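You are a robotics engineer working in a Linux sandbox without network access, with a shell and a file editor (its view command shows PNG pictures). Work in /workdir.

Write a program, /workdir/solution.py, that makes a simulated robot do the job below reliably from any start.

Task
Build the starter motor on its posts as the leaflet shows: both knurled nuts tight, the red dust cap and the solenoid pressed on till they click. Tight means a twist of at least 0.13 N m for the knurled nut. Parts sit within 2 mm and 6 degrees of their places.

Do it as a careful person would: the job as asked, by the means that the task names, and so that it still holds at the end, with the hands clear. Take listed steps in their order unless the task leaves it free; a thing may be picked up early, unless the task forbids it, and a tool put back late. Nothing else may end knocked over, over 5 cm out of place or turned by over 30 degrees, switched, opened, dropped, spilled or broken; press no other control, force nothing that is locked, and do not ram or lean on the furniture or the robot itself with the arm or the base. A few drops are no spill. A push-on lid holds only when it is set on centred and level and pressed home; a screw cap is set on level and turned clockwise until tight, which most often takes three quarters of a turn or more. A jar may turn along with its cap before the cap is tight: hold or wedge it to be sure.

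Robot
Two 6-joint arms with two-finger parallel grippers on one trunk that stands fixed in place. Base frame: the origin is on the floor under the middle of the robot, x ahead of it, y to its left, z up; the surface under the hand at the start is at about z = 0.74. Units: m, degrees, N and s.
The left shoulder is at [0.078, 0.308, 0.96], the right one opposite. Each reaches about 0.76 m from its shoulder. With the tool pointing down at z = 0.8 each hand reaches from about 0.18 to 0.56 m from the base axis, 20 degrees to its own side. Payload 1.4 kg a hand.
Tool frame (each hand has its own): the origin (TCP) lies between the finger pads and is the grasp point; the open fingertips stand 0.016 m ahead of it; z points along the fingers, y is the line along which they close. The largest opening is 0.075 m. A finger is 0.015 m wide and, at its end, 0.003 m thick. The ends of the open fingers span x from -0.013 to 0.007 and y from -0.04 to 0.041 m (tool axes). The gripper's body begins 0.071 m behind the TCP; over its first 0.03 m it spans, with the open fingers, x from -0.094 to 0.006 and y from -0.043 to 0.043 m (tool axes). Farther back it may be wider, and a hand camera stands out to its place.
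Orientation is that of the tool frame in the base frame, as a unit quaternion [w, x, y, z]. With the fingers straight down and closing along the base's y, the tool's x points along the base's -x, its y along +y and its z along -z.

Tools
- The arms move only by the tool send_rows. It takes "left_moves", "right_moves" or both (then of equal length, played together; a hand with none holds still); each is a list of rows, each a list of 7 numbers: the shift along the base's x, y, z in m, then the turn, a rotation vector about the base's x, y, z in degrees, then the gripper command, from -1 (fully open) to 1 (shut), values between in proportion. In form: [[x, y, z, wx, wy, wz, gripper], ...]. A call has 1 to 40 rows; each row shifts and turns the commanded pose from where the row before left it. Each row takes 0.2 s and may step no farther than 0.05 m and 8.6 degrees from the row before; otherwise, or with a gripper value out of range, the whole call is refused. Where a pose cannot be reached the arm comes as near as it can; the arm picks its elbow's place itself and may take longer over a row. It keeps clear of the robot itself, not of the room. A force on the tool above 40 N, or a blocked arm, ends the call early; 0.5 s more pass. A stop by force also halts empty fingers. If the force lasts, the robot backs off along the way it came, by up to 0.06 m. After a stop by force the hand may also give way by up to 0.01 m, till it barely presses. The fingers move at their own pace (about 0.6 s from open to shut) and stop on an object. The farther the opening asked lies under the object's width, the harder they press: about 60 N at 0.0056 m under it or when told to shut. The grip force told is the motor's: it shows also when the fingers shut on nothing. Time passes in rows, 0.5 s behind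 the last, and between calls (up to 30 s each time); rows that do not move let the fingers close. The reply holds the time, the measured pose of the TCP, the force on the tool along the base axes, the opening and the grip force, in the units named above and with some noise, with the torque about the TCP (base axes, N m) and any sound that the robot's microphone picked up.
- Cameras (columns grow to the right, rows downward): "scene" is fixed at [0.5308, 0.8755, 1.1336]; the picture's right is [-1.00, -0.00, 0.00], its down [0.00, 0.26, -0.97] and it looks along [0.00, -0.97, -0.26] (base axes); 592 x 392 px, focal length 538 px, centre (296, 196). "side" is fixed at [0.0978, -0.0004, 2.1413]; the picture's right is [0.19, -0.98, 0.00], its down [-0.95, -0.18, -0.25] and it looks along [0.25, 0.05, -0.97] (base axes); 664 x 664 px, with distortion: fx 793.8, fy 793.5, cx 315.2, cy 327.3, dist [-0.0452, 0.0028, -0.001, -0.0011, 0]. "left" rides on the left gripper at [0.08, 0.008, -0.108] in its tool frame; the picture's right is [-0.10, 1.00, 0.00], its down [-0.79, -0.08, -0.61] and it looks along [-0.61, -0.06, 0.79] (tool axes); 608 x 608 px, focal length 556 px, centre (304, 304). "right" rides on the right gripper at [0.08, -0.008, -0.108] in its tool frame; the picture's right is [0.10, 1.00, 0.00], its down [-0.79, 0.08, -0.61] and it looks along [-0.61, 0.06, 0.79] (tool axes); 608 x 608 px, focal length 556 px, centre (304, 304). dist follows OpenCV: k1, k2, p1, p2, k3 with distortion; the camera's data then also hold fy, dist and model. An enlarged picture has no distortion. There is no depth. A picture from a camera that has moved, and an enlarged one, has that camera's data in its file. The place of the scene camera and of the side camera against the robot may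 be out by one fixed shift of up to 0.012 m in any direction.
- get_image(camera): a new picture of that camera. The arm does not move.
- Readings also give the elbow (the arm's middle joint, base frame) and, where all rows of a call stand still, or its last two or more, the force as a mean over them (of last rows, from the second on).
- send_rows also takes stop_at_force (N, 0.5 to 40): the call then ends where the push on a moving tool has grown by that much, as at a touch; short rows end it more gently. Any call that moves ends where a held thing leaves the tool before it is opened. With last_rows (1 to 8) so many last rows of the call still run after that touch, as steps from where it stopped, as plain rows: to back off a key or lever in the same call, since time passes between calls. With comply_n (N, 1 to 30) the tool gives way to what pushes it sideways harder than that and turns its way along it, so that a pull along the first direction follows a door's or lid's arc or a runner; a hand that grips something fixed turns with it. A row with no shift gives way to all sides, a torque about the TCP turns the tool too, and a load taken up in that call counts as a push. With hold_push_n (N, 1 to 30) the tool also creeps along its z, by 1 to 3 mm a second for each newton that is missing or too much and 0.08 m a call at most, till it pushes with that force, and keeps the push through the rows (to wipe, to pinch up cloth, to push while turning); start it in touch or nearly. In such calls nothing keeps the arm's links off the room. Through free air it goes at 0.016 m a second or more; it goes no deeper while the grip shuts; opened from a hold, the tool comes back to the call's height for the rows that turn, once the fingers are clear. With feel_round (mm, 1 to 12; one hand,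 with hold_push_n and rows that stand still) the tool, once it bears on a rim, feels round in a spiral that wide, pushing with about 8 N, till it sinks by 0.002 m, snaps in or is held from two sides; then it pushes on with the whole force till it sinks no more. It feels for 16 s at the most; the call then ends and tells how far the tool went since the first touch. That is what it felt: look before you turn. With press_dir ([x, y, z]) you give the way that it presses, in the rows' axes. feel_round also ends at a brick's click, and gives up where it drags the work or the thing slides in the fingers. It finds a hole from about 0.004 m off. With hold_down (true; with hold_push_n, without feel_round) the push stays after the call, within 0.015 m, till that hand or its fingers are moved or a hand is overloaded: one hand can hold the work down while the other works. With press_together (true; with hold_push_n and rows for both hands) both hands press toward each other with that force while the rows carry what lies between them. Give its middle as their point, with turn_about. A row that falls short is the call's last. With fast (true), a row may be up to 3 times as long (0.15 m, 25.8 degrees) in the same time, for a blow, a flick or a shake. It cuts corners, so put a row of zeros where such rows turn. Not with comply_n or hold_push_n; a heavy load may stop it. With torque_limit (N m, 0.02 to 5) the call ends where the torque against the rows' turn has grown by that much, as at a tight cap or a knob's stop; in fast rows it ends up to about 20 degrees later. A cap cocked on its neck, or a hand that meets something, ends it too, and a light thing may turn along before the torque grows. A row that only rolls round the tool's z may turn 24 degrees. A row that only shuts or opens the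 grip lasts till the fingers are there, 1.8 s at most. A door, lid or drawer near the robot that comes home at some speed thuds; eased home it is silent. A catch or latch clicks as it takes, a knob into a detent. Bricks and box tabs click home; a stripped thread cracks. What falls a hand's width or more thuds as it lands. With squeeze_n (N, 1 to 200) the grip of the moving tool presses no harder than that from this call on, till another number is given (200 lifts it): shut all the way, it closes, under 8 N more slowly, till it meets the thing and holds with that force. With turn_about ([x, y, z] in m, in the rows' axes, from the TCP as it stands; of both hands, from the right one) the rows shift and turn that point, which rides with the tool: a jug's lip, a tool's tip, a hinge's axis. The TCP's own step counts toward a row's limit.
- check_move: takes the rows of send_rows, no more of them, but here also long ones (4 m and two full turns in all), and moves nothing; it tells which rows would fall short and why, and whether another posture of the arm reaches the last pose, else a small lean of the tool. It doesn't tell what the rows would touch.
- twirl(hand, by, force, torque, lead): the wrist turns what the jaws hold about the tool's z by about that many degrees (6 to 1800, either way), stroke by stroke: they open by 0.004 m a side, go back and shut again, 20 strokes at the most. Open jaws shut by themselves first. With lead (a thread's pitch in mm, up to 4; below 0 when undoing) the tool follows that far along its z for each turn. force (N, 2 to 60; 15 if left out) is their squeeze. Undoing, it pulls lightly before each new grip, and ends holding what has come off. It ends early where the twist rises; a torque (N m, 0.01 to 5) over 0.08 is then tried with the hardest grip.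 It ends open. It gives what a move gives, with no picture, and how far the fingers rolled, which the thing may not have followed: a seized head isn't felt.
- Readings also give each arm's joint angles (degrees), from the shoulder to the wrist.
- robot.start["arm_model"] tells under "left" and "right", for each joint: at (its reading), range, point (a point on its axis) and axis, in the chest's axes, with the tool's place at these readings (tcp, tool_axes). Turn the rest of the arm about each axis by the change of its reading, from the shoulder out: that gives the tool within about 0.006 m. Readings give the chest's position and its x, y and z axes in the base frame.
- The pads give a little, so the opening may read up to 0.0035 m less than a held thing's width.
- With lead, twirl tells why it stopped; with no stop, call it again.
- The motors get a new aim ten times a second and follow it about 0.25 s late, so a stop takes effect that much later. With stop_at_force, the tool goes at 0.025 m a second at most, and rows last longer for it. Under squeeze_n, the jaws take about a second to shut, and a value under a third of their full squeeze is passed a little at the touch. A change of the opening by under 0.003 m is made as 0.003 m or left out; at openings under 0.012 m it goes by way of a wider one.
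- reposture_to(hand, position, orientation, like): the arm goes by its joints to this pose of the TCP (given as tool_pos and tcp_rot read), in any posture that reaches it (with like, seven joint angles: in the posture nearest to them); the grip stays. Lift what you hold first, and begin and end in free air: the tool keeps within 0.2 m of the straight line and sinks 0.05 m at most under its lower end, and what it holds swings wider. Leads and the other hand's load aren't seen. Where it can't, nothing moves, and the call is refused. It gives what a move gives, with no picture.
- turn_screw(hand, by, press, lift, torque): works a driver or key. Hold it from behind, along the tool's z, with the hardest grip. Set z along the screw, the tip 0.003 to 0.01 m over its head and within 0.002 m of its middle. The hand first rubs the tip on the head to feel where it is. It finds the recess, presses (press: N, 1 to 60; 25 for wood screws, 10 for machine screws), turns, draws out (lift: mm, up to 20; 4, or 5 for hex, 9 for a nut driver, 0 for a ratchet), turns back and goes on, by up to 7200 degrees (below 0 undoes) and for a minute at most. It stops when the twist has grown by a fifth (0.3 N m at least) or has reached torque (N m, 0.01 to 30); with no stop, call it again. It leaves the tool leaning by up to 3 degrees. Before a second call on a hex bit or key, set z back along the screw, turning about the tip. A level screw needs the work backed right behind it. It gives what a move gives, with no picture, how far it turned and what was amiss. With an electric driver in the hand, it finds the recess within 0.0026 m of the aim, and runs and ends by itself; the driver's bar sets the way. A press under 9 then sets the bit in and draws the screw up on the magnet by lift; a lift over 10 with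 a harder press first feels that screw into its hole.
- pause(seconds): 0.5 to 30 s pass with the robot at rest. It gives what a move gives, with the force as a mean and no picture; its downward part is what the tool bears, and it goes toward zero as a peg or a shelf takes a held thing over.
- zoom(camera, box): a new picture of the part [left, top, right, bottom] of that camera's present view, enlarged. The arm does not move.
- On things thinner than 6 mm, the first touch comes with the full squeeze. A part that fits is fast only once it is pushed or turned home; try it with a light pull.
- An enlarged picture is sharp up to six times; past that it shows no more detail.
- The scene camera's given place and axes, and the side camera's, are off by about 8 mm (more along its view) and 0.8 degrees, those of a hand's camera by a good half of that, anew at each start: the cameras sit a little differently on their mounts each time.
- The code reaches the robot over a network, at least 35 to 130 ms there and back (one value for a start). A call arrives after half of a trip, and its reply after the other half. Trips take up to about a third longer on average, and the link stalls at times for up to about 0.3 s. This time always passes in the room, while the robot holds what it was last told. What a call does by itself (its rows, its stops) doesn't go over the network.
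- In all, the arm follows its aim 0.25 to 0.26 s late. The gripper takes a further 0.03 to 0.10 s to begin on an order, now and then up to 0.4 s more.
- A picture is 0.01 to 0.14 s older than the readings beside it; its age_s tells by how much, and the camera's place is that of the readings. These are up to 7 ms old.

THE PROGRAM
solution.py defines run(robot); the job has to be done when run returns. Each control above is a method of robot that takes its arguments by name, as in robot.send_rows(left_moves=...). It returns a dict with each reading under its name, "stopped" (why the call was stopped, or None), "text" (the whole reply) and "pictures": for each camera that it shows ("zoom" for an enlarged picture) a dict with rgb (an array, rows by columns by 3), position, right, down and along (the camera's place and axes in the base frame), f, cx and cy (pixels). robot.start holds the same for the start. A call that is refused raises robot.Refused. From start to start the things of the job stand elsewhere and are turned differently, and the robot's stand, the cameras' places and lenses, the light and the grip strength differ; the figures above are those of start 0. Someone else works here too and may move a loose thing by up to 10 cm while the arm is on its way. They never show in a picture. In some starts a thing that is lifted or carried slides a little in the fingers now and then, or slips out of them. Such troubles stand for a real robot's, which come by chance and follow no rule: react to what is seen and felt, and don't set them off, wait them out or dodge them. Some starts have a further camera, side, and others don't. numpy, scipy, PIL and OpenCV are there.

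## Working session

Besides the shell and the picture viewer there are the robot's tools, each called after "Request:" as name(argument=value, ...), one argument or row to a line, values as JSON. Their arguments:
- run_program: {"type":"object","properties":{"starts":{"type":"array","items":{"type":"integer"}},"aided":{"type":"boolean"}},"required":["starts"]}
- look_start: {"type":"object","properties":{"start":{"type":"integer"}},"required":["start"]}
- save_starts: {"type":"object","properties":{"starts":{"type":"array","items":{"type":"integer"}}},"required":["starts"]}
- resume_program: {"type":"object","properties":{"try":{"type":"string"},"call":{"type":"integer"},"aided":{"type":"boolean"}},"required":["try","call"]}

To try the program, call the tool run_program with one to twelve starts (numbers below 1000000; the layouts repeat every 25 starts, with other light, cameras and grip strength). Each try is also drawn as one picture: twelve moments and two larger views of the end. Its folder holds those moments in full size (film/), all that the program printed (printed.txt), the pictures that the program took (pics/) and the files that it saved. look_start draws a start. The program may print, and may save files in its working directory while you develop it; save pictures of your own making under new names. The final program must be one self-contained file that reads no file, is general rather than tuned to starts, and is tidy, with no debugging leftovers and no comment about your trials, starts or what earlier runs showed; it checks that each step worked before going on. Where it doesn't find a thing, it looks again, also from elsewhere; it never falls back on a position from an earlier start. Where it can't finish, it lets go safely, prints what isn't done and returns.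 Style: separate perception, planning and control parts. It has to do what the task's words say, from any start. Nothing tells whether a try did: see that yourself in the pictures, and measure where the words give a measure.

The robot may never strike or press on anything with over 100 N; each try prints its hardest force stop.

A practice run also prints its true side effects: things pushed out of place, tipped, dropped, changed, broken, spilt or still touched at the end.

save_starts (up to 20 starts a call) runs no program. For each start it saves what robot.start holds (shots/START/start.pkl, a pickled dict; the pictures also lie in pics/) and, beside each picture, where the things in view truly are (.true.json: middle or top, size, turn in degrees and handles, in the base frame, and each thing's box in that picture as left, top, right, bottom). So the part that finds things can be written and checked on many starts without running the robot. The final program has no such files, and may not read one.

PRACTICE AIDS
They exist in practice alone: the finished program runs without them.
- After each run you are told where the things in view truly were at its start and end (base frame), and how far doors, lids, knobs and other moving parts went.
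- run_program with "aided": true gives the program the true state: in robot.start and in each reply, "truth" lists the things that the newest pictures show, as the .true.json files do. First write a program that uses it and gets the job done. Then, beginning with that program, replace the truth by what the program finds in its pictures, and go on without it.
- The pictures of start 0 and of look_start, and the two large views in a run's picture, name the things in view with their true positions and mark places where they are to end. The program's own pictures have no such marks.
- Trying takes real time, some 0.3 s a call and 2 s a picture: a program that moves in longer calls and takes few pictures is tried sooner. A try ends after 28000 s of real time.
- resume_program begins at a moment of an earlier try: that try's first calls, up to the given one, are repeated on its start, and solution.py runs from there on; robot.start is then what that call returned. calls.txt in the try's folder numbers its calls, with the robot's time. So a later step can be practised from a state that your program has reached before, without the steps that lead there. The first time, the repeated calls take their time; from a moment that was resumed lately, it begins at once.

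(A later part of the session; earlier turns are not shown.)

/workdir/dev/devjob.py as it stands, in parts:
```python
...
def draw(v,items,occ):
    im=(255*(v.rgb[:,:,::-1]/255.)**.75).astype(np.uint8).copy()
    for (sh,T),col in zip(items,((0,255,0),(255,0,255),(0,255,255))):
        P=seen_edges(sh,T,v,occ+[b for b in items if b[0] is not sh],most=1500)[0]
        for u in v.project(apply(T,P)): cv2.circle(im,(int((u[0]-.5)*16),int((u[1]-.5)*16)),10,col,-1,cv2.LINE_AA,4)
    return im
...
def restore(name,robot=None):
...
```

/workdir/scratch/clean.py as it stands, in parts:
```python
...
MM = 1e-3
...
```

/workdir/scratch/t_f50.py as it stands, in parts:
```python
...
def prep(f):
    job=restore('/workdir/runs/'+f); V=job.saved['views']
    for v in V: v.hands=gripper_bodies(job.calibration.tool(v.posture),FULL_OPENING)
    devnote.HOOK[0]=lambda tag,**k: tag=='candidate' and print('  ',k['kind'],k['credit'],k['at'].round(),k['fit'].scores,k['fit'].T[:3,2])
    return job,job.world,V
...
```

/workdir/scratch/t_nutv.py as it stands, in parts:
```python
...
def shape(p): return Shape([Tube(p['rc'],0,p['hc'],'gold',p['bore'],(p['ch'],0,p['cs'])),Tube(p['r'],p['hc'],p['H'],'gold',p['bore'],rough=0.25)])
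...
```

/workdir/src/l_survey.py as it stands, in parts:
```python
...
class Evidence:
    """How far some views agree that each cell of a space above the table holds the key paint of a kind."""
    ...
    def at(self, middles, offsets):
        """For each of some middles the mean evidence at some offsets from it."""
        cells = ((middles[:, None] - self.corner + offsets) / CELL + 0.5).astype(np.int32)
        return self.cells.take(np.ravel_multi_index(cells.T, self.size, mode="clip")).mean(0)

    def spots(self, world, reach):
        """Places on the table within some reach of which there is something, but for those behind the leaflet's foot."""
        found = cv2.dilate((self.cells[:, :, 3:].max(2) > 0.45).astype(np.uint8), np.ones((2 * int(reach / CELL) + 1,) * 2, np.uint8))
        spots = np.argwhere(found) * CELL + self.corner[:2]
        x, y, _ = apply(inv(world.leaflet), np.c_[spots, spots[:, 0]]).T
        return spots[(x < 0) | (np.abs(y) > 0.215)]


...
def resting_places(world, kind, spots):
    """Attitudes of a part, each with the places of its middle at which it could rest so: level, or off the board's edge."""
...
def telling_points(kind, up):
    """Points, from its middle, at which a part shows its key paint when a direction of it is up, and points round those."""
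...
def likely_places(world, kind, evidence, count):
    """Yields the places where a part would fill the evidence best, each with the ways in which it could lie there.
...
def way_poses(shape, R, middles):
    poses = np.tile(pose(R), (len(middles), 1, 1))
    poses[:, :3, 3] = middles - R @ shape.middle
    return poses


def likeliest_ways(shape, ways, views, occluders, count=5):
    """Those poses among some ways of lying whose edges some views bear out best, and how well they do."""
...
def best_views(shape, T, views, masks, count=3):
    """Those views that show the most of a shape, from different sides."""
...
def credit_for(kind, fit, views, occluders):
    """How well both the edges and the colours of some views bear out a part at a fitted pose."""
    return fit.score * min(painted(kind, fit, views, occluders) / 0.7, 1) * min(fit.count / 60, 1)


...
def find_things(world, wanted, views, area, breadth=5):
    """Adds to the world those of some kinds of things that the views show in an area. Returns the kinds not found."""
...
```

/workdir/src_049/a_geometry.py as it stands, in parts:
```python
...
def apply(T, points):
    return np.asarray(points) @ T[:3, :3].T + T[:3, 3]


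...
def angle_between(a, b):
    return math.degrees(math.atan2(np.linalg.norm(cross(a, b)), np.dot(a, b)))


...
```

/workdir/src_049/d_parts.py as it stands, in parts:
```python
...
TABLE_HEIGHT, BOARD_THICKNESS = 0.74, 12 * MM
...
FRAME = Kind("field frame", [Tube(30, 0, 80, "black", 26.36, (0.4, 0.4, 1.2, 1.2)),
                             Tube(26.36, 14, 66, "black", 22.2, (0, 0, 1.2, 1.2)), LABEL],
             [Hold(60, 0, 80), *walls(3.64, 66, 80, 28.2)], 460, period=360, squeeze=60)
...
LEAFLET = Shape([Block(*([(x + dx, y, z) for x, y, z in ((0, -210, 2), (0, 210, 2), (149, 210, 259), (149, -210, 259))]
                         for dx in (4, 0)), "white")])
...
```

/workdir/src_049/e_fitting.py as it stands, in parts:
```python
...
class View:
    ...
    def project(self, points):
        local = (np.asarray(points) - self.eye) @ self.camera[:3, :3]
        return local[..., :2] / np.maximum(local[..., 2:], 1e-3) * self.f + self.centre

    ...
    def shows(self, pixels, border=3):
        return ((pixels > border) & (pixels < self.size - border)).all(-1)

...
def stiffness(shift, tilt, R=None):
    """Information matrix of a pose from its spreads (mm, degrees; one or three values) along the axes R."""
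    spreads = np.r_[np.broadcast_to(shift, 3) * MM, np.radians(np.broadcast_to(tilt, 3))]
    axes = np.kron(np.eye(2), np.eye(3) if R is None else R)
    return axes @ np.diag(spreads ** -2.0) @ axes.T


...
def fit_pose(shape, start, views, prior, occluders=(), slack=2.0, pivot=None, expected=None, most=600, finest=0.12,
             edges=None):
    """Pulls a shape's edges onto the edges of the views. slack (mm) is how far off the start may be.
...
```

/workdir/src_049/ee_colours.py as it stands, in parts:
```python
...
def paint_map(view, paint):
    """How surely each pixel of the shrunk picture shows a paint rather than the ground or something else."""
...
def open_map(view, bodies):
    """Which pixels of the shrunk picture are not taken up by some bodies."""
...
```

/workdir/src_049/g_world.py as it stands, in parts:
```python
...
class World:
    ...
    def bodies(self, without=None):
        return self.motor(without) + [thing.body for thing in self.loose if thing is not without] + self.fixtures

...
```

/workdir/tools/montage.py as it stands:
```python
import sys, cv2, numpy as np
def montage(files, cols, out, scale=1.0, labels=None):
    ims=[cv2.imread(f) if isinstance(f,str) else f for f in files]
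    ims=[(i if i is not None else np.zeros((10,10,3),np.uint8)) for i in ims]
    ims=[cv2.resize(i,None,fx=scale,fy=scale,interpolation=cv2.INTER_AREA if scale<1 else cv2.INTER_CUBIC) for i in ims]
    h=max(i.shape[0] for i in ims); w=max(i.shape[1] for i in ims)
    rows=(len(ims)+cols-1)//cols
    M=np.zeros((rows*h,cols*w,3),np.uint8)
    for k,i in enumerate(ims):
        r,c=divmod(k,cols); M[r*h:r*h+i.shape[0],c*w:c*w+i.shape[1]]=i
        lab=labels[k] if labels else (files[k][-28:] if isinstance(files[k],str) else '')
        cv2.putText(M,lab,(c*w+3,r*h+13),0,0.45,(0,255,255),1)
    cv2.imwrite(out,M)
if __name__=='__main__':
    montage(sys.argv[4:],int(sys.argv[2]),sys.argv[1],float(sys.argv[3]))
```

View /workdir/runs/049_start70/n/196_locate.jpg

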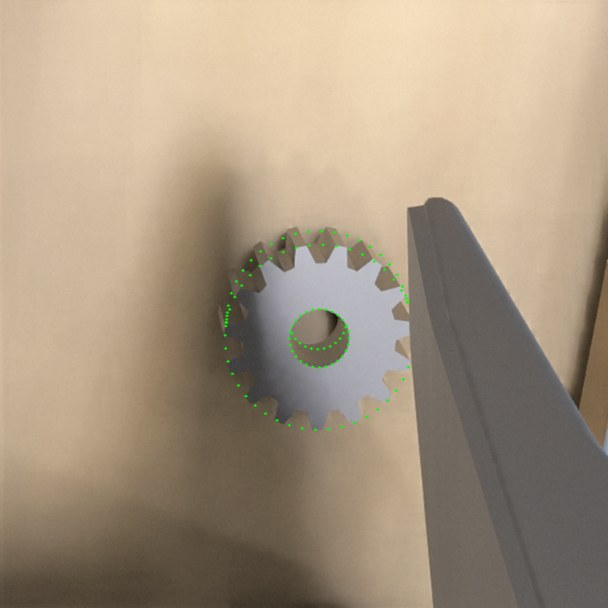

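```bash
cd /workdir && grep -nE "FOUND|found|candidate kind field" runs/049_start70/notes.txt | cut -c1-600; grep -c . runs/049_start70/notes.txt; for d in runs/049_start* runs/045_start* runs/043_start*; do grep -E " found missing" $d/notes.txt | sed -n 3p | grep -v "missing \[\]" | sed "s|^|$d |" | cut -c1-200; done
```

```text
29: 29 72.4 candidate kind field frame credit 0.24 at [560.21 258.03 788.56] score [0.28 0.31 0.27] n [569 320 373]
30: 30 72.4 candidate kind field frame credit 0.2 at [614.17 238.9  770.91] score [0.11 0.63 0.31] n [232 187 181]
31: 31 72.4 candidate kind field frame credit 0.2 at [576.77 233.55 773.82] score [0.29 0.24 0.3 ] n [295 515 250]
55: 55 72.4 found missing ['field frame'] doubtful []
56: 56 113.7 candidate kind field frame credit 0.24 at [560.21 258.03 788.56] score [0.28 0.31 0.27] n [569 320 373]
57: 57 113.7 candidate kind field frame credit 0.2 at [576.78 233.54 773.8 ] score [0.28 0.23 0.3 ] n [295 515 250]
58: 58 113.7 candidate kind field frame credit 0.26 at [569.83 267.34 776.45] score [0.28 0.16 0.62] n [286 541 298]
59: 59 113.7 found missing ['field frame'] doubtful []
60: 60 132.8 candidate kind field frame credit 0.24 at [560.21 258.03 788.56] score [0.28 0.31 0.27] n [569 320 373]
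61: 61 132.8 candidate kind field frame credit 0.2 at [576.78 233.54 773.8 ] score [0.28 0.23 0.3 ] n [295 515 250]
62: 62 132.8 candidate kind field frame credit 0.26 at [569.83 267.34 776.45] score [0.28 0.16 0.62] n [286 541 298]
63: 63 132.8 found missing ['field frame'] doubtful []
64:FOUND dust cap 0.77 [ 323 -152  759] t0, armature 0.75 [ 553 -126  792] t0, ring gear 0.81 [250  79 763] t0, solenoid 0.78 [479  41 774] t90, brush plate 0.75 [378 203 760] t0, pinion drive 0.82 [248   2 774] t0, end bracket 0.78 [407 360 753] t0, gear cover plate 0.74 [236 209 757] t33, shift fork 0.72 [558 -40 753] t27, planet carrier 0.67 [ 226 -113  774] t0, solenoid plunger 0.64 [222 -45 763] t0, knurled nut 0.88 [ 276 -288  747] t0, knurled nut 0.88 [ 479 -275  747] t0, planet gear 0.87 [ 318 -298  746] t7, planet gear 0.85 [446 123 758] t7, return spring 0.78 [562  86 751] t0, planet
114:110 319.3 found missing [] doubtful []
115:111 319.3 found missing [] doubtful []
116:112 319.3 found missing [] doubtful []
117:FOUND ring gear 0.82 [283 132 763] t0
298:286 923.2 candidate kind field frame credit 0.65 at [568.59 255.92 786.12] score [0.7  0.61 0.62] n [537 527 230]
299:287 923.2 found missing [] doubtful []
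300:288 923.2 found missing [] doubtful []
301:289 923.2 found missing [] doubtful []
302:FOUND field frame 0.65 [569 256 787] t16
570
runs/049_start70  63 132.8 found missing ['field frame'] doubtful []
runs/045_start68  64 117.8 found missing ['solenoid'] doubtful []
runs/045_start74  68 141.1 found missing ['solenoid'] doubtful []
runs/043_start35  65 138.8 found missing ['field frame'] doubtful []
runs/043_start40  74 171.9 found missing ['end bracket'] doubtful []
runs/043_start46  65 123.5 found missing ['planet carrier'] doubtful []
```

View /workdir/runs/049_start70/film.png

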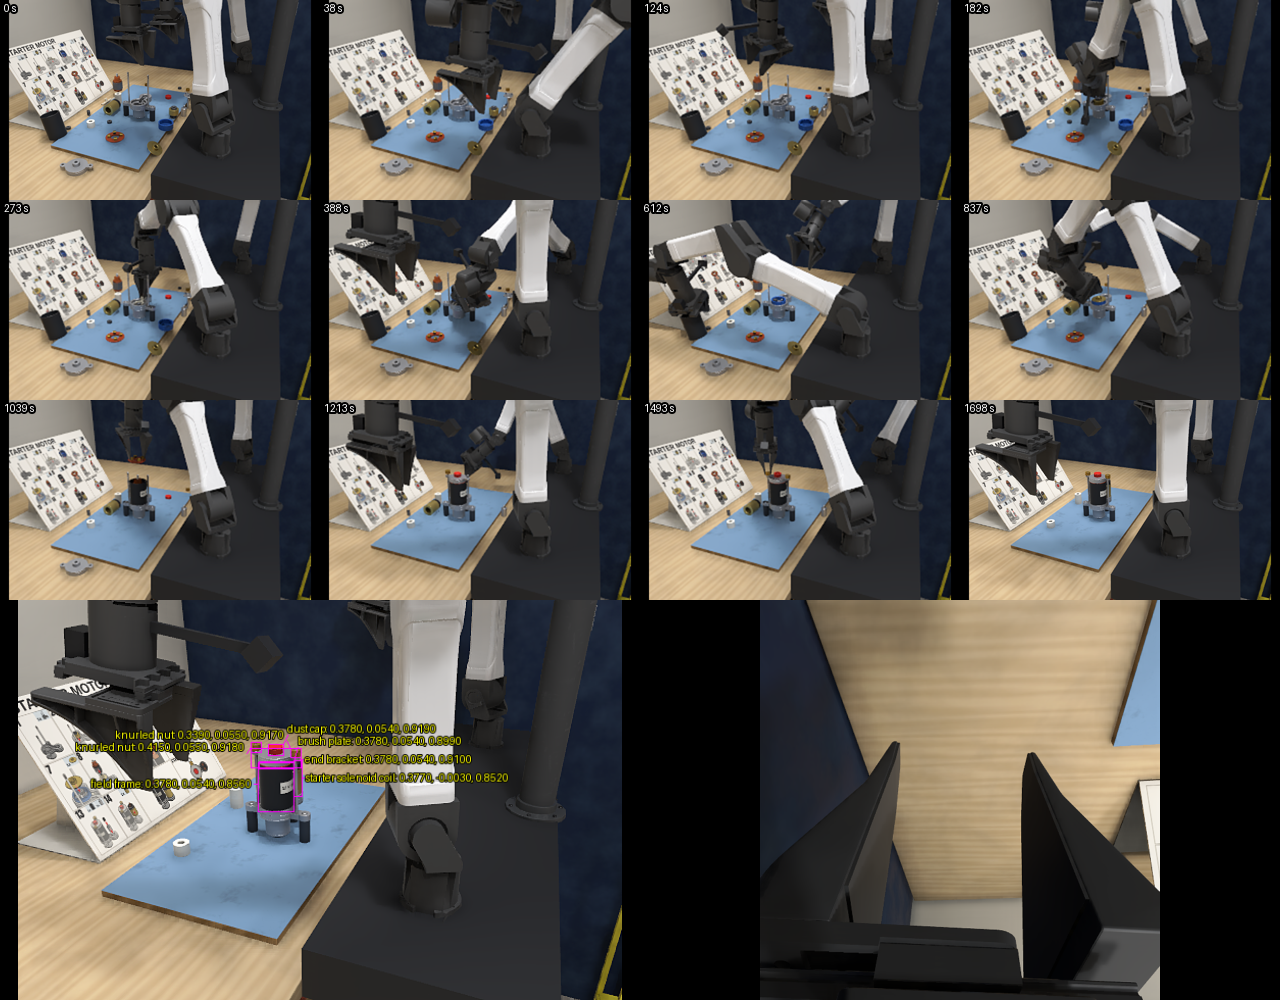

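```bash
cd /workdir && cat > scratch/t_f70.py <<'EOF'
from t_f50 import *
from devjob import draw
job,w,V=prep('049_start70/find063.pkl')
j2=restore('/workdir/runs/049_start70/s9.pkl'); fr=[t for t in restore('/workdir/runs/049_start70/s10.pkl').world.loose]
job3,w3,V3=prep('049_start70/find289.pkl')
find_things(w3,[FRAME],V3,job3.saved['area']); Ttrue=w3.loose[-1].T; print(Ttrue, apply(Ttrue,FRAME.shape.middle)/MM)
job,w,V=prep('049_start70/find063.pkl')
area=job.saved['area']; print(area, 'board', w.board, w.leaflet[:3,3])
masks=[open_map(v,[b for b in w.bodies() if b[0] is not LEAFLET]) for v in V]
near=best_views(FRAME.shape,Ttrue,V,masks,4)
f=fit_pose(FRAME.shape,Ttrue,near[:3],stiffness((4,4,1),(6,6,15)),w.bodies(),2.5,most=200); print('from truth',f.scores,credit_for(FRAME,f,near[:3],w.bodies()),apply(f.T,FRAME.shape.middle)/MM,f.T[:3,2])
ims=[]
for v,T in zip(near,list(f.seen_at)+[f.T]):
    im=draw(v,[(FRAME.shape,T)],[]); c=v.project(apply(T,FRAME.shape.middle)).astype(int); im=cv2.copyMakeBorder(im,130,130,130,130,0)[c[1]:c[1]+260,c[0]:c[0]+260]; ims.append(cv2.resize(im,(390,390)))
cv2.imwrite('/workdir/scratch/o.png',np.hstack(ims))
ev=Evidence(FRAME,V,masks,area,w.board_top-BOARD_THICKNESS)
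for ways in likely_places(w,FRAME,ev,3):
    print('place')
    for R,m,me in ways[:30:3]: print('  ',R[:,2],(m[me.argmax()]/MM).round(),me.max().round(2),len(m))
    nr=best_views(FRAME.shape,way_poses(FRAME.shape,*ways[0][:2])[0],V,masks)
    for T in likeliest_ways(FRAME.shape,ways,nr,w.bodies())[1]:
        f=fit_pose(FRAME.shape,T,nr,stiffness((4,4,1),(6,6,15)),w.bodies(),2.5,most=200); print(T[:3,2],apply(T,FRAME.shape.middle)/MM,f.T[:3,2],apply(f.T,FRAME.shape.middle)/MM,f.scores)
    break
EOF
cd scratch; python3 t_f70.py
```

```text
   field frame 0.65 [569. 256. 786.] [0.7  0.62 0.63] [0.28 0.01 0.96]
[[ 0.25 -0.93  0.28  0.56]
 [ 0.96  0.27  0.01  0.26]
 [-0.08  0.26  0.96  0.75]
 [ 0.    0.    0.    1.  ]] [568.59 255.92 786.91]
[[ 0.17 -0.45]
 [ 0.69  0.53]] board [0.39 0.04] [0.61 0.02 0.74]
from truth [0.77 0.77 0.78] 0.772113828374469 [571.85 253.39 786.24] [ 0.25 -0.01  0.97]
place
   [0. 0. 1.] [533. 253. 793.] 0.23 148
   [-0.64  0.77  0.  ] [543. 248. 783.] 0.28 186
   [ 0.57  0.77 -0.3 ] [558. 255. 781.] 0.27 65
   [ 0.4   0.87 -0.3 ] [553. 255. 781.] 0.26 30
   [ 0.47 -0.01  0.88] [553. 265. 791.] 0.26 50
   [ 0.27 -0.94 -0.22] [560. 255. 778.] 0.25 38
   [-0.88  0.34  0.32] [543. 240. 783.] 0.25 106
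   [ 0.3  -0.94 -0.17] [558. 255. 778.] 0.25 26
   [ 0.75  0.64 -0.17] [563. 253. 778.] 0.24 18
   [ 0.3   0.94 -0.16] [560. 250. 776.] 0.24 27
[ 0.62 -0.01  0.79] [557.5  262.99 790.24] [ 0.62 -0.02  0.79] [556.72 262.93 790.41] [0.17 0.34 0.21]
[ 0.47 -0.01  0.88] [557.5  257.99 789.62] [ 0.46 -0.05  0.89] [558.69 258.12 789.32] [0.24 0.28 0.28]
[0. 1. 0.] [560.   245.49 774.44] [ 0.08  1.   -0.03] [560.48 244.39 774.52] [0.16 0.5  0.18]
[ 0.27 -0.94 -0.22] [557.5  252.99 778.15] [ 0.17 -0.97 -0.16] [557.24 252.9  778.29] [0.21 0.3  0.14]
[ 0.44  0.87 -0.23] [552.5  257.99 780.39] [ 0.41  0.88 -0.23] [553.25 257.3  780.42] [0.16 0.21 0.16]
[0. 0. 1.] [525.   257.99 792.57] [-0.01  0.03  1.  ] [524.47 257.61 792.8 ] [0.11 0.24 0.09]
```

View /workdir/scratch/o.png

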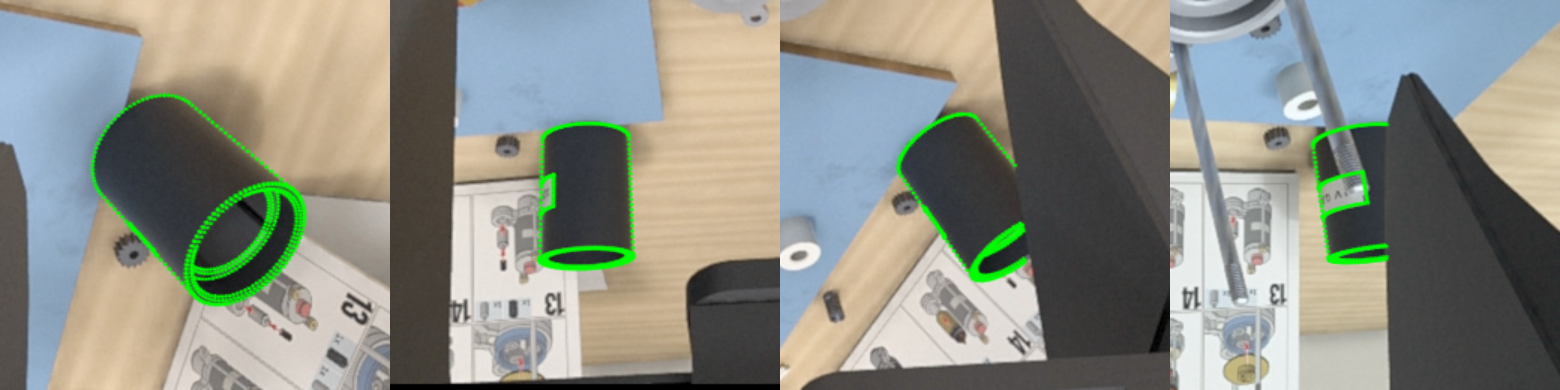

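```bash
cd /workdir && cat src/e_fitting.py | sed -n 95,274p
```

```text
def carried(offset):
    """Turns a small motion (shift, turn) about one point into the same motion about the point offset from it."""
    M = np.eye(6)
    M[:3, 3:] = np.cross(offset, np.eye(3))
    return M


def nudged(T, motion, point):
    return shifted(turned_about(T, rot(motion[3:]), point), motion[:3])


def motion_between(A, B, point):
    """The small motion about a point that takes pose A to pose B."""
    M = B @ inv(A)
    return np.r_[apply(M, point) - point, rotvec(M[:3, :3])]


class Fit:
    """A fitted pose, the share of its edges that each view bears out, and its information about a point."""

    def __init__(self, T, scores, counts, information, point, seen_at):
        self.T, self.scores, self.counts = T, np.array(scores), np.array(counts)
        self.information, self.point, self.seen_at = information, point, seen_at
        self.count = self.counts.sum()
        self.score = self.scores @ self.counts / max(self.count, 1)

    def covariance(self, point):
        M = carried(point - self.point)
        return M @ np.linalg.inv(self.information) @ M.T


def view_doubt(view, shape, point):
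    """Covariance of where a view puts a shape that no number of edges makes smaller."""
    ray = point - view.eye
    M = carried(point - view.doubt_point)
    doubt = M @ view.doubt @ M.T + np.diag([EDGE_BIAS ** 2] * 3 + [(EDGE_BIAS / shape.radius) ** 2] * 3)
    doubt[:3, :3] += np.outer(ray, ray) * (1.5 * EDGE_BIAS / shape.radius) ** 2
    return doubt


def match_edges(view, T, edges, spread):
    """For each edge point: the picture's nearest edge, how distinct that is, the search width and a weight."""
    points, tangents, rough, contour = edges
    world, pixels, normals, _ = project_edges(view, T, points, tangents)
    size = view.pixel_size(world.mean(0))
    width = np.hypot(max(spread / size, 1.0), rough / size)
    offsets, distinct = view.find_edges(pixels, normals, width)
    return pixels + normals * offsets[:, None], distinct, width, np.where(contour, 1.0, 0.6)


def fit_pose(shape, start, views, prior, occluders=(), slack=2.0, pivot=None, expected=None, most=600, finest=0.12,
             edges=None):
    """Pulls a shape's edges onto the edges of the views. slack (mm) is how far off the start may be.

    prior is the information matrix about the pose expected (the start if left out), for shifts of the pivot
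    (in the shape's frame) and turns about it. Each view may see the shape a little off, as its doubt allows."""
    pivot = shape.middle if pivot is None else pivot
    expected = start if expected is None else expected
    T, information, offsets = start, prior, np.zeros((len(views), 6))
    scores, counts = np.zeros(len(views)), np.zeros(len(views))
    finest = max(finest * MM, min(view.pixel_size(apply(T, shape.middle)) for view in views))
    stages = max(int(math.log(finest / (slack * MM)) / math.log(0.62) + 0.6), 0)
    spreads = [slack * MM * 0.62 ** k for k in range(stages)] + [finest] * 2
    M = carried(T[:3, :3] @ (pivot - shape.middle))
    doubts = [M @ view_doubt(view, shape, apply(T, shape.middle)) @ M.T for view in views]
    given, edges = edges, [edges] * len(views)
    for stage, spread in enumerate(spreads):
        seen_at = [nudged(T, offset, apply(T, pivot)) for offset in offsets]
        if given is None and (stage % 3 == 0 or stage == len(spreads) - 1):
            edges = [seen_edges(shape, at, view, occluders, most) for view, at in zip(views, seen_at)]
        matches = {k: match_edges(view, seen_at[k], edges[k], spread)
                   for k, view in enumerate(views) if len(edges[k][0]) > 3}
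        for _ in range(2):
            centre = apply(T, pivot)
            information, pull = prior.copy(), -prior @ motion_between(expected, T, apply(expected, pivot))
            terms, scores[:], counts[:] = {}, 0, 0
            for k, (targets, distinct, width, weight) in matches.items():
                world, pixels, normals, rates = project_edges(views[k], nudged(T, offsets[k], centre), *edges[k][:2])
                residual = ((targets - pixels) * normals).sum(1)
                J = np.c_[rates, np.cross(world - centre, rates)]
                w = distinct * weight / (1 + (residual / width) ** 2) ** 1.5 / (2 * width) ** 2
                H = (J.T * w) @ J
                K = np.linalg.inv(np.eye(6) + H @ doubts[k])
                terms[k] = K @ H, K @ (J.T @ (w * residual) + H @ offsets[k])
                information, pull = information + terms[k][0], pull + terms[k][1]
                borne = np.minimum(distinct * 1.5, 1) / (1 + (residual / width / 1.5) ** 4)
                scores[k], counts[k] = borne @ weight / weight.sum(), len(weight)
            step = np.linalg.solve(information, pull)
            T = nudged(T, step, centre)
            for k, (H, b) in terms.items():
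                offsets[k] = doubts[k] @ (b - H @ step)
    centre = apply(T, pivot)
    return Fit(T, scores, counts, information, centre, [nudged(T, offset, centre) for offset in offsets])


@functools.lru_cache(16)
def orientation_maps(view, level):
    """For each of eight edge directions, how well each pixel of the shrunk picture shows an edge that way, in hundredths."""
    g = view.gradients(level) / np.float32(256)
    gx, gy = cv2.split(g[..., :3]), cv2.split(g[..., 3:])
    xx, xy, yy = (sum(a * b for a, b in zip(*pair)) for pair in ((gx, gx), (gx, gy), (gy, gy)))
    maps = []
    for a in np.arange(8) * np.pi / 8:
        across = xx * math.cos(a) ** 2 + xy * math.sin(2 * a) + yy * math.sin(a) ** 2
        maps.append(100 * across / (across + 3) * np.square(np.square(across / (xx + yy + 1e-6))))
    clutter = cv2.blur(sum(maps) / 8, (9, 9))
    return np.pad((np.array(maps) - clutter).round().astype(np.int8), ((0, 0), (128, 128), (128, 128)))


def slide_search(shape, T, view, reach, occluders=(), grain=0.7, most=150, edges=None):
    """Slides a shape across the picture by up to reach (mm); gives the best match's merit and shift in pixels."""
    size = view.pixel_size(apply(T, shape.middle))
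    level = int(np.clip(round(math.log2(grain * MM / size)), 0, 3))
    scale = 2 ** level
    points, tangents, _, contour = edges or seen_edges(shape, T, view, occluders, most)
    if len(points) < 8:
        return 0.0, np.zeros(2)
    _, pixels, normals, _ = project_edges(view, T, points, tangents)
    maps = orientation_maps(view, level)
    w = int(np.clip(reach * MM / size / scale, 1, 120))
    bins = np.round(np.arctan2(normals[:, 1], normals[:, 0]) * 8 / np.pi).astype(int) % 8
    spots = np.clip(pixels / scale, 0, view.size / scale - 1).astype(int) + 128
    total = np.zeros((2 * w + 1, 2 * w + 1), np.float32)
    for k, (u, v), outer in zip(bins.tolist(), spots.tolist(), contour.tolist()):
        patch = maps[k, v - w:v + w + 1, u - w:u + w + 1]
        total += patch * np.float32(0.01 if outer else 0.006)
    v, u = np.unravel_index(total.argmax(), total.shape)
    return total[v, u] / np.where(contour, 1.0, 0.6).sum(), np.array([u - w, v - w], float) * scale


def pose_merits(shape, poses, view, edges, grain):
    """How well a view's edges bear out each of many poses near the one that the edge points were taken for."""
    points, tangents, _, contour = edges
    level = int(np.clip(round(math.log2(grain * MM / view.pixel_size(apply(poses[0], shape.middle)))), 0, 3))
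    local = inv(view.camera) @ poses
    turned = local[:, :3, :3].transpose(0, 2, 1)
    points, tangents = points @ turned + local[:, None, :3, 3], tangents @ turned
    flat = points[..., :2] / np.maximum(points[..., 2:], 0.01)
    along = tangents[..., :2] - flat * tangents[..., 2:]
    bins = np.round(np.arctan2(-along[..., 0], along[..., 1]) * 8 / np.pi).astype(int) % 8
    spots = np.clip((flat * view.f + view.centre) / 2 ** level, -9, view.size / 2 ** level + 9).astype(int) + 128
    return orientation_maps(view, level)[bins, spots[..., 1], spots[..., 0]] @ np.where(contour, 0.01, 0.006)


def likeliest_poses(shape, poses, views, occluders, grain, count=3):
    """Those of many poses that some views bear out best, no two of them alike. The first pose is the expected one."""
    merits = np.zeros(len(poses))
    for view in views:
        edges = seen_edges(shape, poses[0], view, occluders, 120)
        if len(edges[0]):
            merits += pose_merits(shape, poses, view, edges, grain)
    marks = poses[:, :3, :3] @ (shape.middle[:, None] + np.eye(3) * shape.radius / 2) + poses[:, :3, 3:]
    chosen = []
    for _ in range(count):
        chosen.append(merits.argmax())
        merits[np.linalg.norm(marks - marks[chosen[-1]], axis=1).max(1) < 3 * grain * MM] = -np.inf
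    return poses[chosen]


def poses_near(T, point, shifts, turns):
    """A pose itself, and then that pose turned about a point and shifted in all the ways given."""
    turned = np.array([turned_about(T, R, point) for R in turns])
    poses = np.tile(turned, (len(shifts), 1, 1))
    poses[:, :3, 3] += np.repeat(shifts, len(turned), 0)
    return np.concatenate([T[None], poses])


def slid(T, view, shift, point, level=False):
    """The pose moved so that point goes by shift pixels: at the same depth, or with level at the same height."""
    pixel = view.project(point) + shift
    if level:
        return shifted(T, view.on_level(pixel, point[2]) - point)
    return shifted(T, view.eye + view.rays(pixel) * ((point - view.eye) @ view.camera[:3, 2]) - point)


def swung(T, view, shift, point):
    """The pose turned about the camera so that point goes by shift pixels."""
    return turned_about(T, aligning(point - view.eye, view.rays(view.project(point) + shift)), view.eye)
```

```bash
cd /workdir && cat > scratch/t_f70b.py <<'EOF'
from t_f50 import *
job,w,V=prep('049_start70/find063.pkl')
area=job.saved['area']
masks=[open_map(v,[b for b in w.bodies() if b[0] is not LEAFLET]) for v in V]
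ev=Evidence(FRAME,V,masks,area,w.board_top-BOARD_THICKNESS)
true=np.array([571.85,253.39,786.24])*MM
sp=ev.spots(w,FRAME.shape.radius/3); print(len(sp), np.linalg.norm(sp-true[:2],axis=1).min())
for R,m in resting_places(w,FRAME,sp):
    if len(m) and angle_between(R[:,2],np.array([.25,0,.97]))<8 and R[0,0]>0.5:
        i,o=(p@R.T for p in telling_points(FRAME,tuple(R[2].round())))
        k=np.linalg.norm(m-true,axis=1).argmin(); print(R[:,2],m[k]/MM,ev.at(m[k:k+1],i),ev.at(m[k:k+1],o))
ims=[]
for v,mk in zip(V,masks):
    c=v.project(true)
    if v.shows(c,10):
        c=c.astype(int); pm=cv2.resize(paint_map(v,'black').astype(np.float32),tuple(v.size)); mm=cv2.resize(mk.astype(np.float32),tuple(v.size))
        a=v.rgb[:,:,::-1]; b=np.dstack([pm/pm.max()*255,pm/pm.max()*255,255-mm/mm.max()*255]).astype(np.uint8)
        ims.append(np.vstack([cv2.copyMakeBorder(np.ascontiguousarray(x),100,100,100,100,0)[c[1]:c[1]+200,c[0]:c[0]+200] for x in (a,b)]))
print(len(ims)); cv2.imwrite('/workdir/scratch/o.png',np.hstack(ims[:9]))
EOF
cd scratch; python3 t_f70b.py; cat ../src/ee_colours.py
```

```text
26361 0.0007648990971646037
[ 0.22 -0.    0.97] [572.5  252.99 786.28] [0.69] [0.56]
[ 0.34 -0.    0.94] [565.   252.99 788.04] [0.69] [0.54]
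10
from e_fitting import *

# For each paint its tint (log red and log blue against green), how far that spreads, and the range of its log
# brightness, all as a camera shows them once its balance has been set by the board.
PAINTS = {"board": (-0.165, 0.2, 0.04, -0.6, 0.35), "wood": (0.167, -0.2, 0.04, -0.6, 0.4),
          "white": (0.04, 0.02, 0.07, -0.25, 1), "steel": (0.035, 0.05, 0.1, -0.6, 1), "dark": (0.02, 0.07, 0.13, -1.7, 0),
          "black": (0, 0.1, 0.13, -3, -0.9), "brass": (0.15, -0.44, 0.11, -1.1, 1), "gold": (0.27, -0.68, 0.16, -1.2, 1),
          "copper": (0.6, -0.43, 0.17, -1.5, 1), "brown": (0.75, -0.28, 0.13, -1.3, 1), "blue": (-0.46, 0.62, 0.15, -1.6, 1),
          "red": (1.15, 0, 0.25, -1.7, 1)}
SHRINK = 2


def tints(view):
    """Log red and log blue against green, and log brightness, of the shrunk picture."""
    image = cv2.resize(view.rgb, None, fx=1 / SHRINK, fy=1 / SHRINK, interpolation=cv2.INTER_AREA)
    r, g, b = np.log(image.astype(np.float32) + 12).transpose(2, 0, 1)
    return np.dstack([r - g, b - g, (r + g + b) / 3])


def balance_of(views):
    """The colour cast and brightness of a camera, from pictures that show much of the board."""
    pixels = np.vstack([tints(view)[::2, ::2].reshape(-1, 3) for view in views])
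    pixels = pixels[pixels[:, 2] > np.percentile(pixels[:, 2], 90) - 0.8]
    return np.median(pixels[pixels[:, 1] - pixels[:, 0] > 0.22], 0) - np.float32([*PAINTS["board"][:2], 0])


def likeness(colours, paint):
    """How much some tints are like a paint, from 0 to 1."""
    red, blue, spread, darkest, brightest = PAINTS[paint]
    r, b, light = colours.transpose(2, 0, 1)
    return np.exp(-0.5 * (((r - red) ** 2 + (b - blue) ** 2) / spread ** 2 + ((light - light.clip(darkest, brightest)) / 0.15) ** 2))


def paint_map(view, paint):
    """How surely each pixel of the shrunk picture shows a paint rather than the ground or something else."""
    if paint not in view.paint_maps:
        colours = tints(view) - view.balance
        mine, ground = likeness(colours, paint), sum(likeness(colours, name) for name in ("board", "wood") if name != paint)
        view.paint_maps[paint] = (mine / (mine + 3 * ground + 0.08) * 255).astype(np.uint8)
    return view.paint_maps[paint]


def open_map(view, bodies):
    """Which pixels of the shrunk picture are not taken up by some bodies."""
    mask = np.full(tuple(view.size[::-1] // SHRINK), 255, np.uint8)
    for shape, T in [*bodies, *view.hands]:
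        for points in shape.hulls():
            points = apply(T, points)
            points = points[(points - view.eye) @ view.camera[:3, 2] > 0.01]
            if len(points) > 2:
                cv2.fillConvexPoly(mask, cv2.convexHull((view.project(points) / SHRINK).clip(-9000, 9000).astype(np.int32)), 0)
    return cv2.erode(mask, np.ones((3, 3), np.uint8))


def look_up(image, view, points):
    """The values (0 to 1) of a shrunk map at some points; 0 outside the picture."""
    pixels = (view.project(points.reshape(-1, 3)) / SHRINK).clip(-1, view.size // SHRINK).astype(int) + 1
    return np.pad(image, 1)[pixels[:, 1], pixels[:, 0]].reshape(points.shape[:-1]) / 255


def paints_seen(kind, T, views, occluders):
    """For each paint of a part at a pose: how surely the views show it at points where they should.

    Steel walls are left out, since they only mirror the ground."""
    shape, seen = kind.shape, {}
    for view in views:
        eye = apply(inv(T), view.eye)
        depth, solid = shape.cast(eye, shape.bulk())
        met = np.isfinite(depth)
        local = eye + (shape.bulk()[met] - eye) * depth[met, None]
        paints = np.array(shape.paints)[solid[met]]
        if kind is FRAME:
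            paints[LABEL.covers(local)] = "white"
        points = apply(T, local)
        shown = view.shows(view.project(points)) & ~hidden(view.eye, points, [*occluders, *view.hands])
        shown &= (paints != "steel") | (shape.distance(local + T[2, :3] * MM) > 0.4 * MM)
        for paint in set(paints[shown].tolist()):
            seen.setdefault(paint, []).extend(look_up(paint_map(view, paint), view, points[shown & (paints == paint)]))
    return list(seen.values())


def paint_share(kind, T, views, occluders):
    """How much of what the views would show of a part at a pose has that part's paints."""
    return np.mean(sum(paints_seen(kind, T, views, occluders), []) or 0.0)


def least_paint_share(kind, T, views, occluders):
    """The same for that one of its main paints which shows the least."""
    seen = paints_seen(kind, T, views, occluders)
    return min((np.mean(values) for values in seen if len(values) > 0.3 * max(map(len, seen))), default=0.0)


def label_turn(fit, views, occluders):
    """The turn that brings the label of a fitted field frame to where some views show it, whether the frame has to go
    end for end as well, and whether the views leave no doubt of that turn."""
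    turns, heights = np.arange(-180, 180, 3), np.arange(19.5, 61) * MM
    normals = np.array([heading(LABEL.middle + a) for a in turns])
    votes = np.zeros((len(turns), len(heights)))
    for view, T in zip(views, fit.seen_at):
        points = apply(T, normals[:, None] * LABEL.r + np.outer(heights, EZ))
        facing = ((view.eye - points) * (normals @ T[:3, :3].T)[:, None]).sum(2) / np.linalg.norm(view.eye - points, axis=2)
        pixels = view.project(points)
        shown = (facing > 0.15) & view.shows(pixels)
        shown[shown] = ~hidden(view.eye, points[shown], [*occluders, *view.hands])
        columns, rows = pixels.clip(0, view.size - 1).astype(int).transpose(2, 0, 1)
        light = np.log(view.rgb[rows, columns].mean(2) + 12)
        plain = shown & (np.abs(heights - FRAME.height / 2) > 14 * MM)
        light -= (light * plain).sum(1, keepdims=True) / np.maximum(plain.sum(1, keepdims=True), 1)
        votes += np.clip(4 * light - 1, -1, 1) * shown * facing * (plain.sum(1, keepdims=True) > 2)
    band = (heights > LABEL.z0) & (heights < LABEL.z1)
    windows = np.abs(wrap(turns[:, None] - turns)) < LABEL.half
    ways = [windows @ votes[:, rows].mean(1) - 0.01 * np.abs(turns) for rows in (band, band[::-1])]
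    likelier = int(fit.T[2, 2] < -0.7)
    flip = 1 - likelier if ways[1 - likelier].max() > 1.1 * max(ways[likelier].max(), 0) + 0.3 else likelier
    merits = ways[flip]
    best = turns[merits.argmax()]
    return best, flip, merits.max() > max(merits[np.abs(wrap(turns - best)) > 10].max() + 0.5, 0.5)
```

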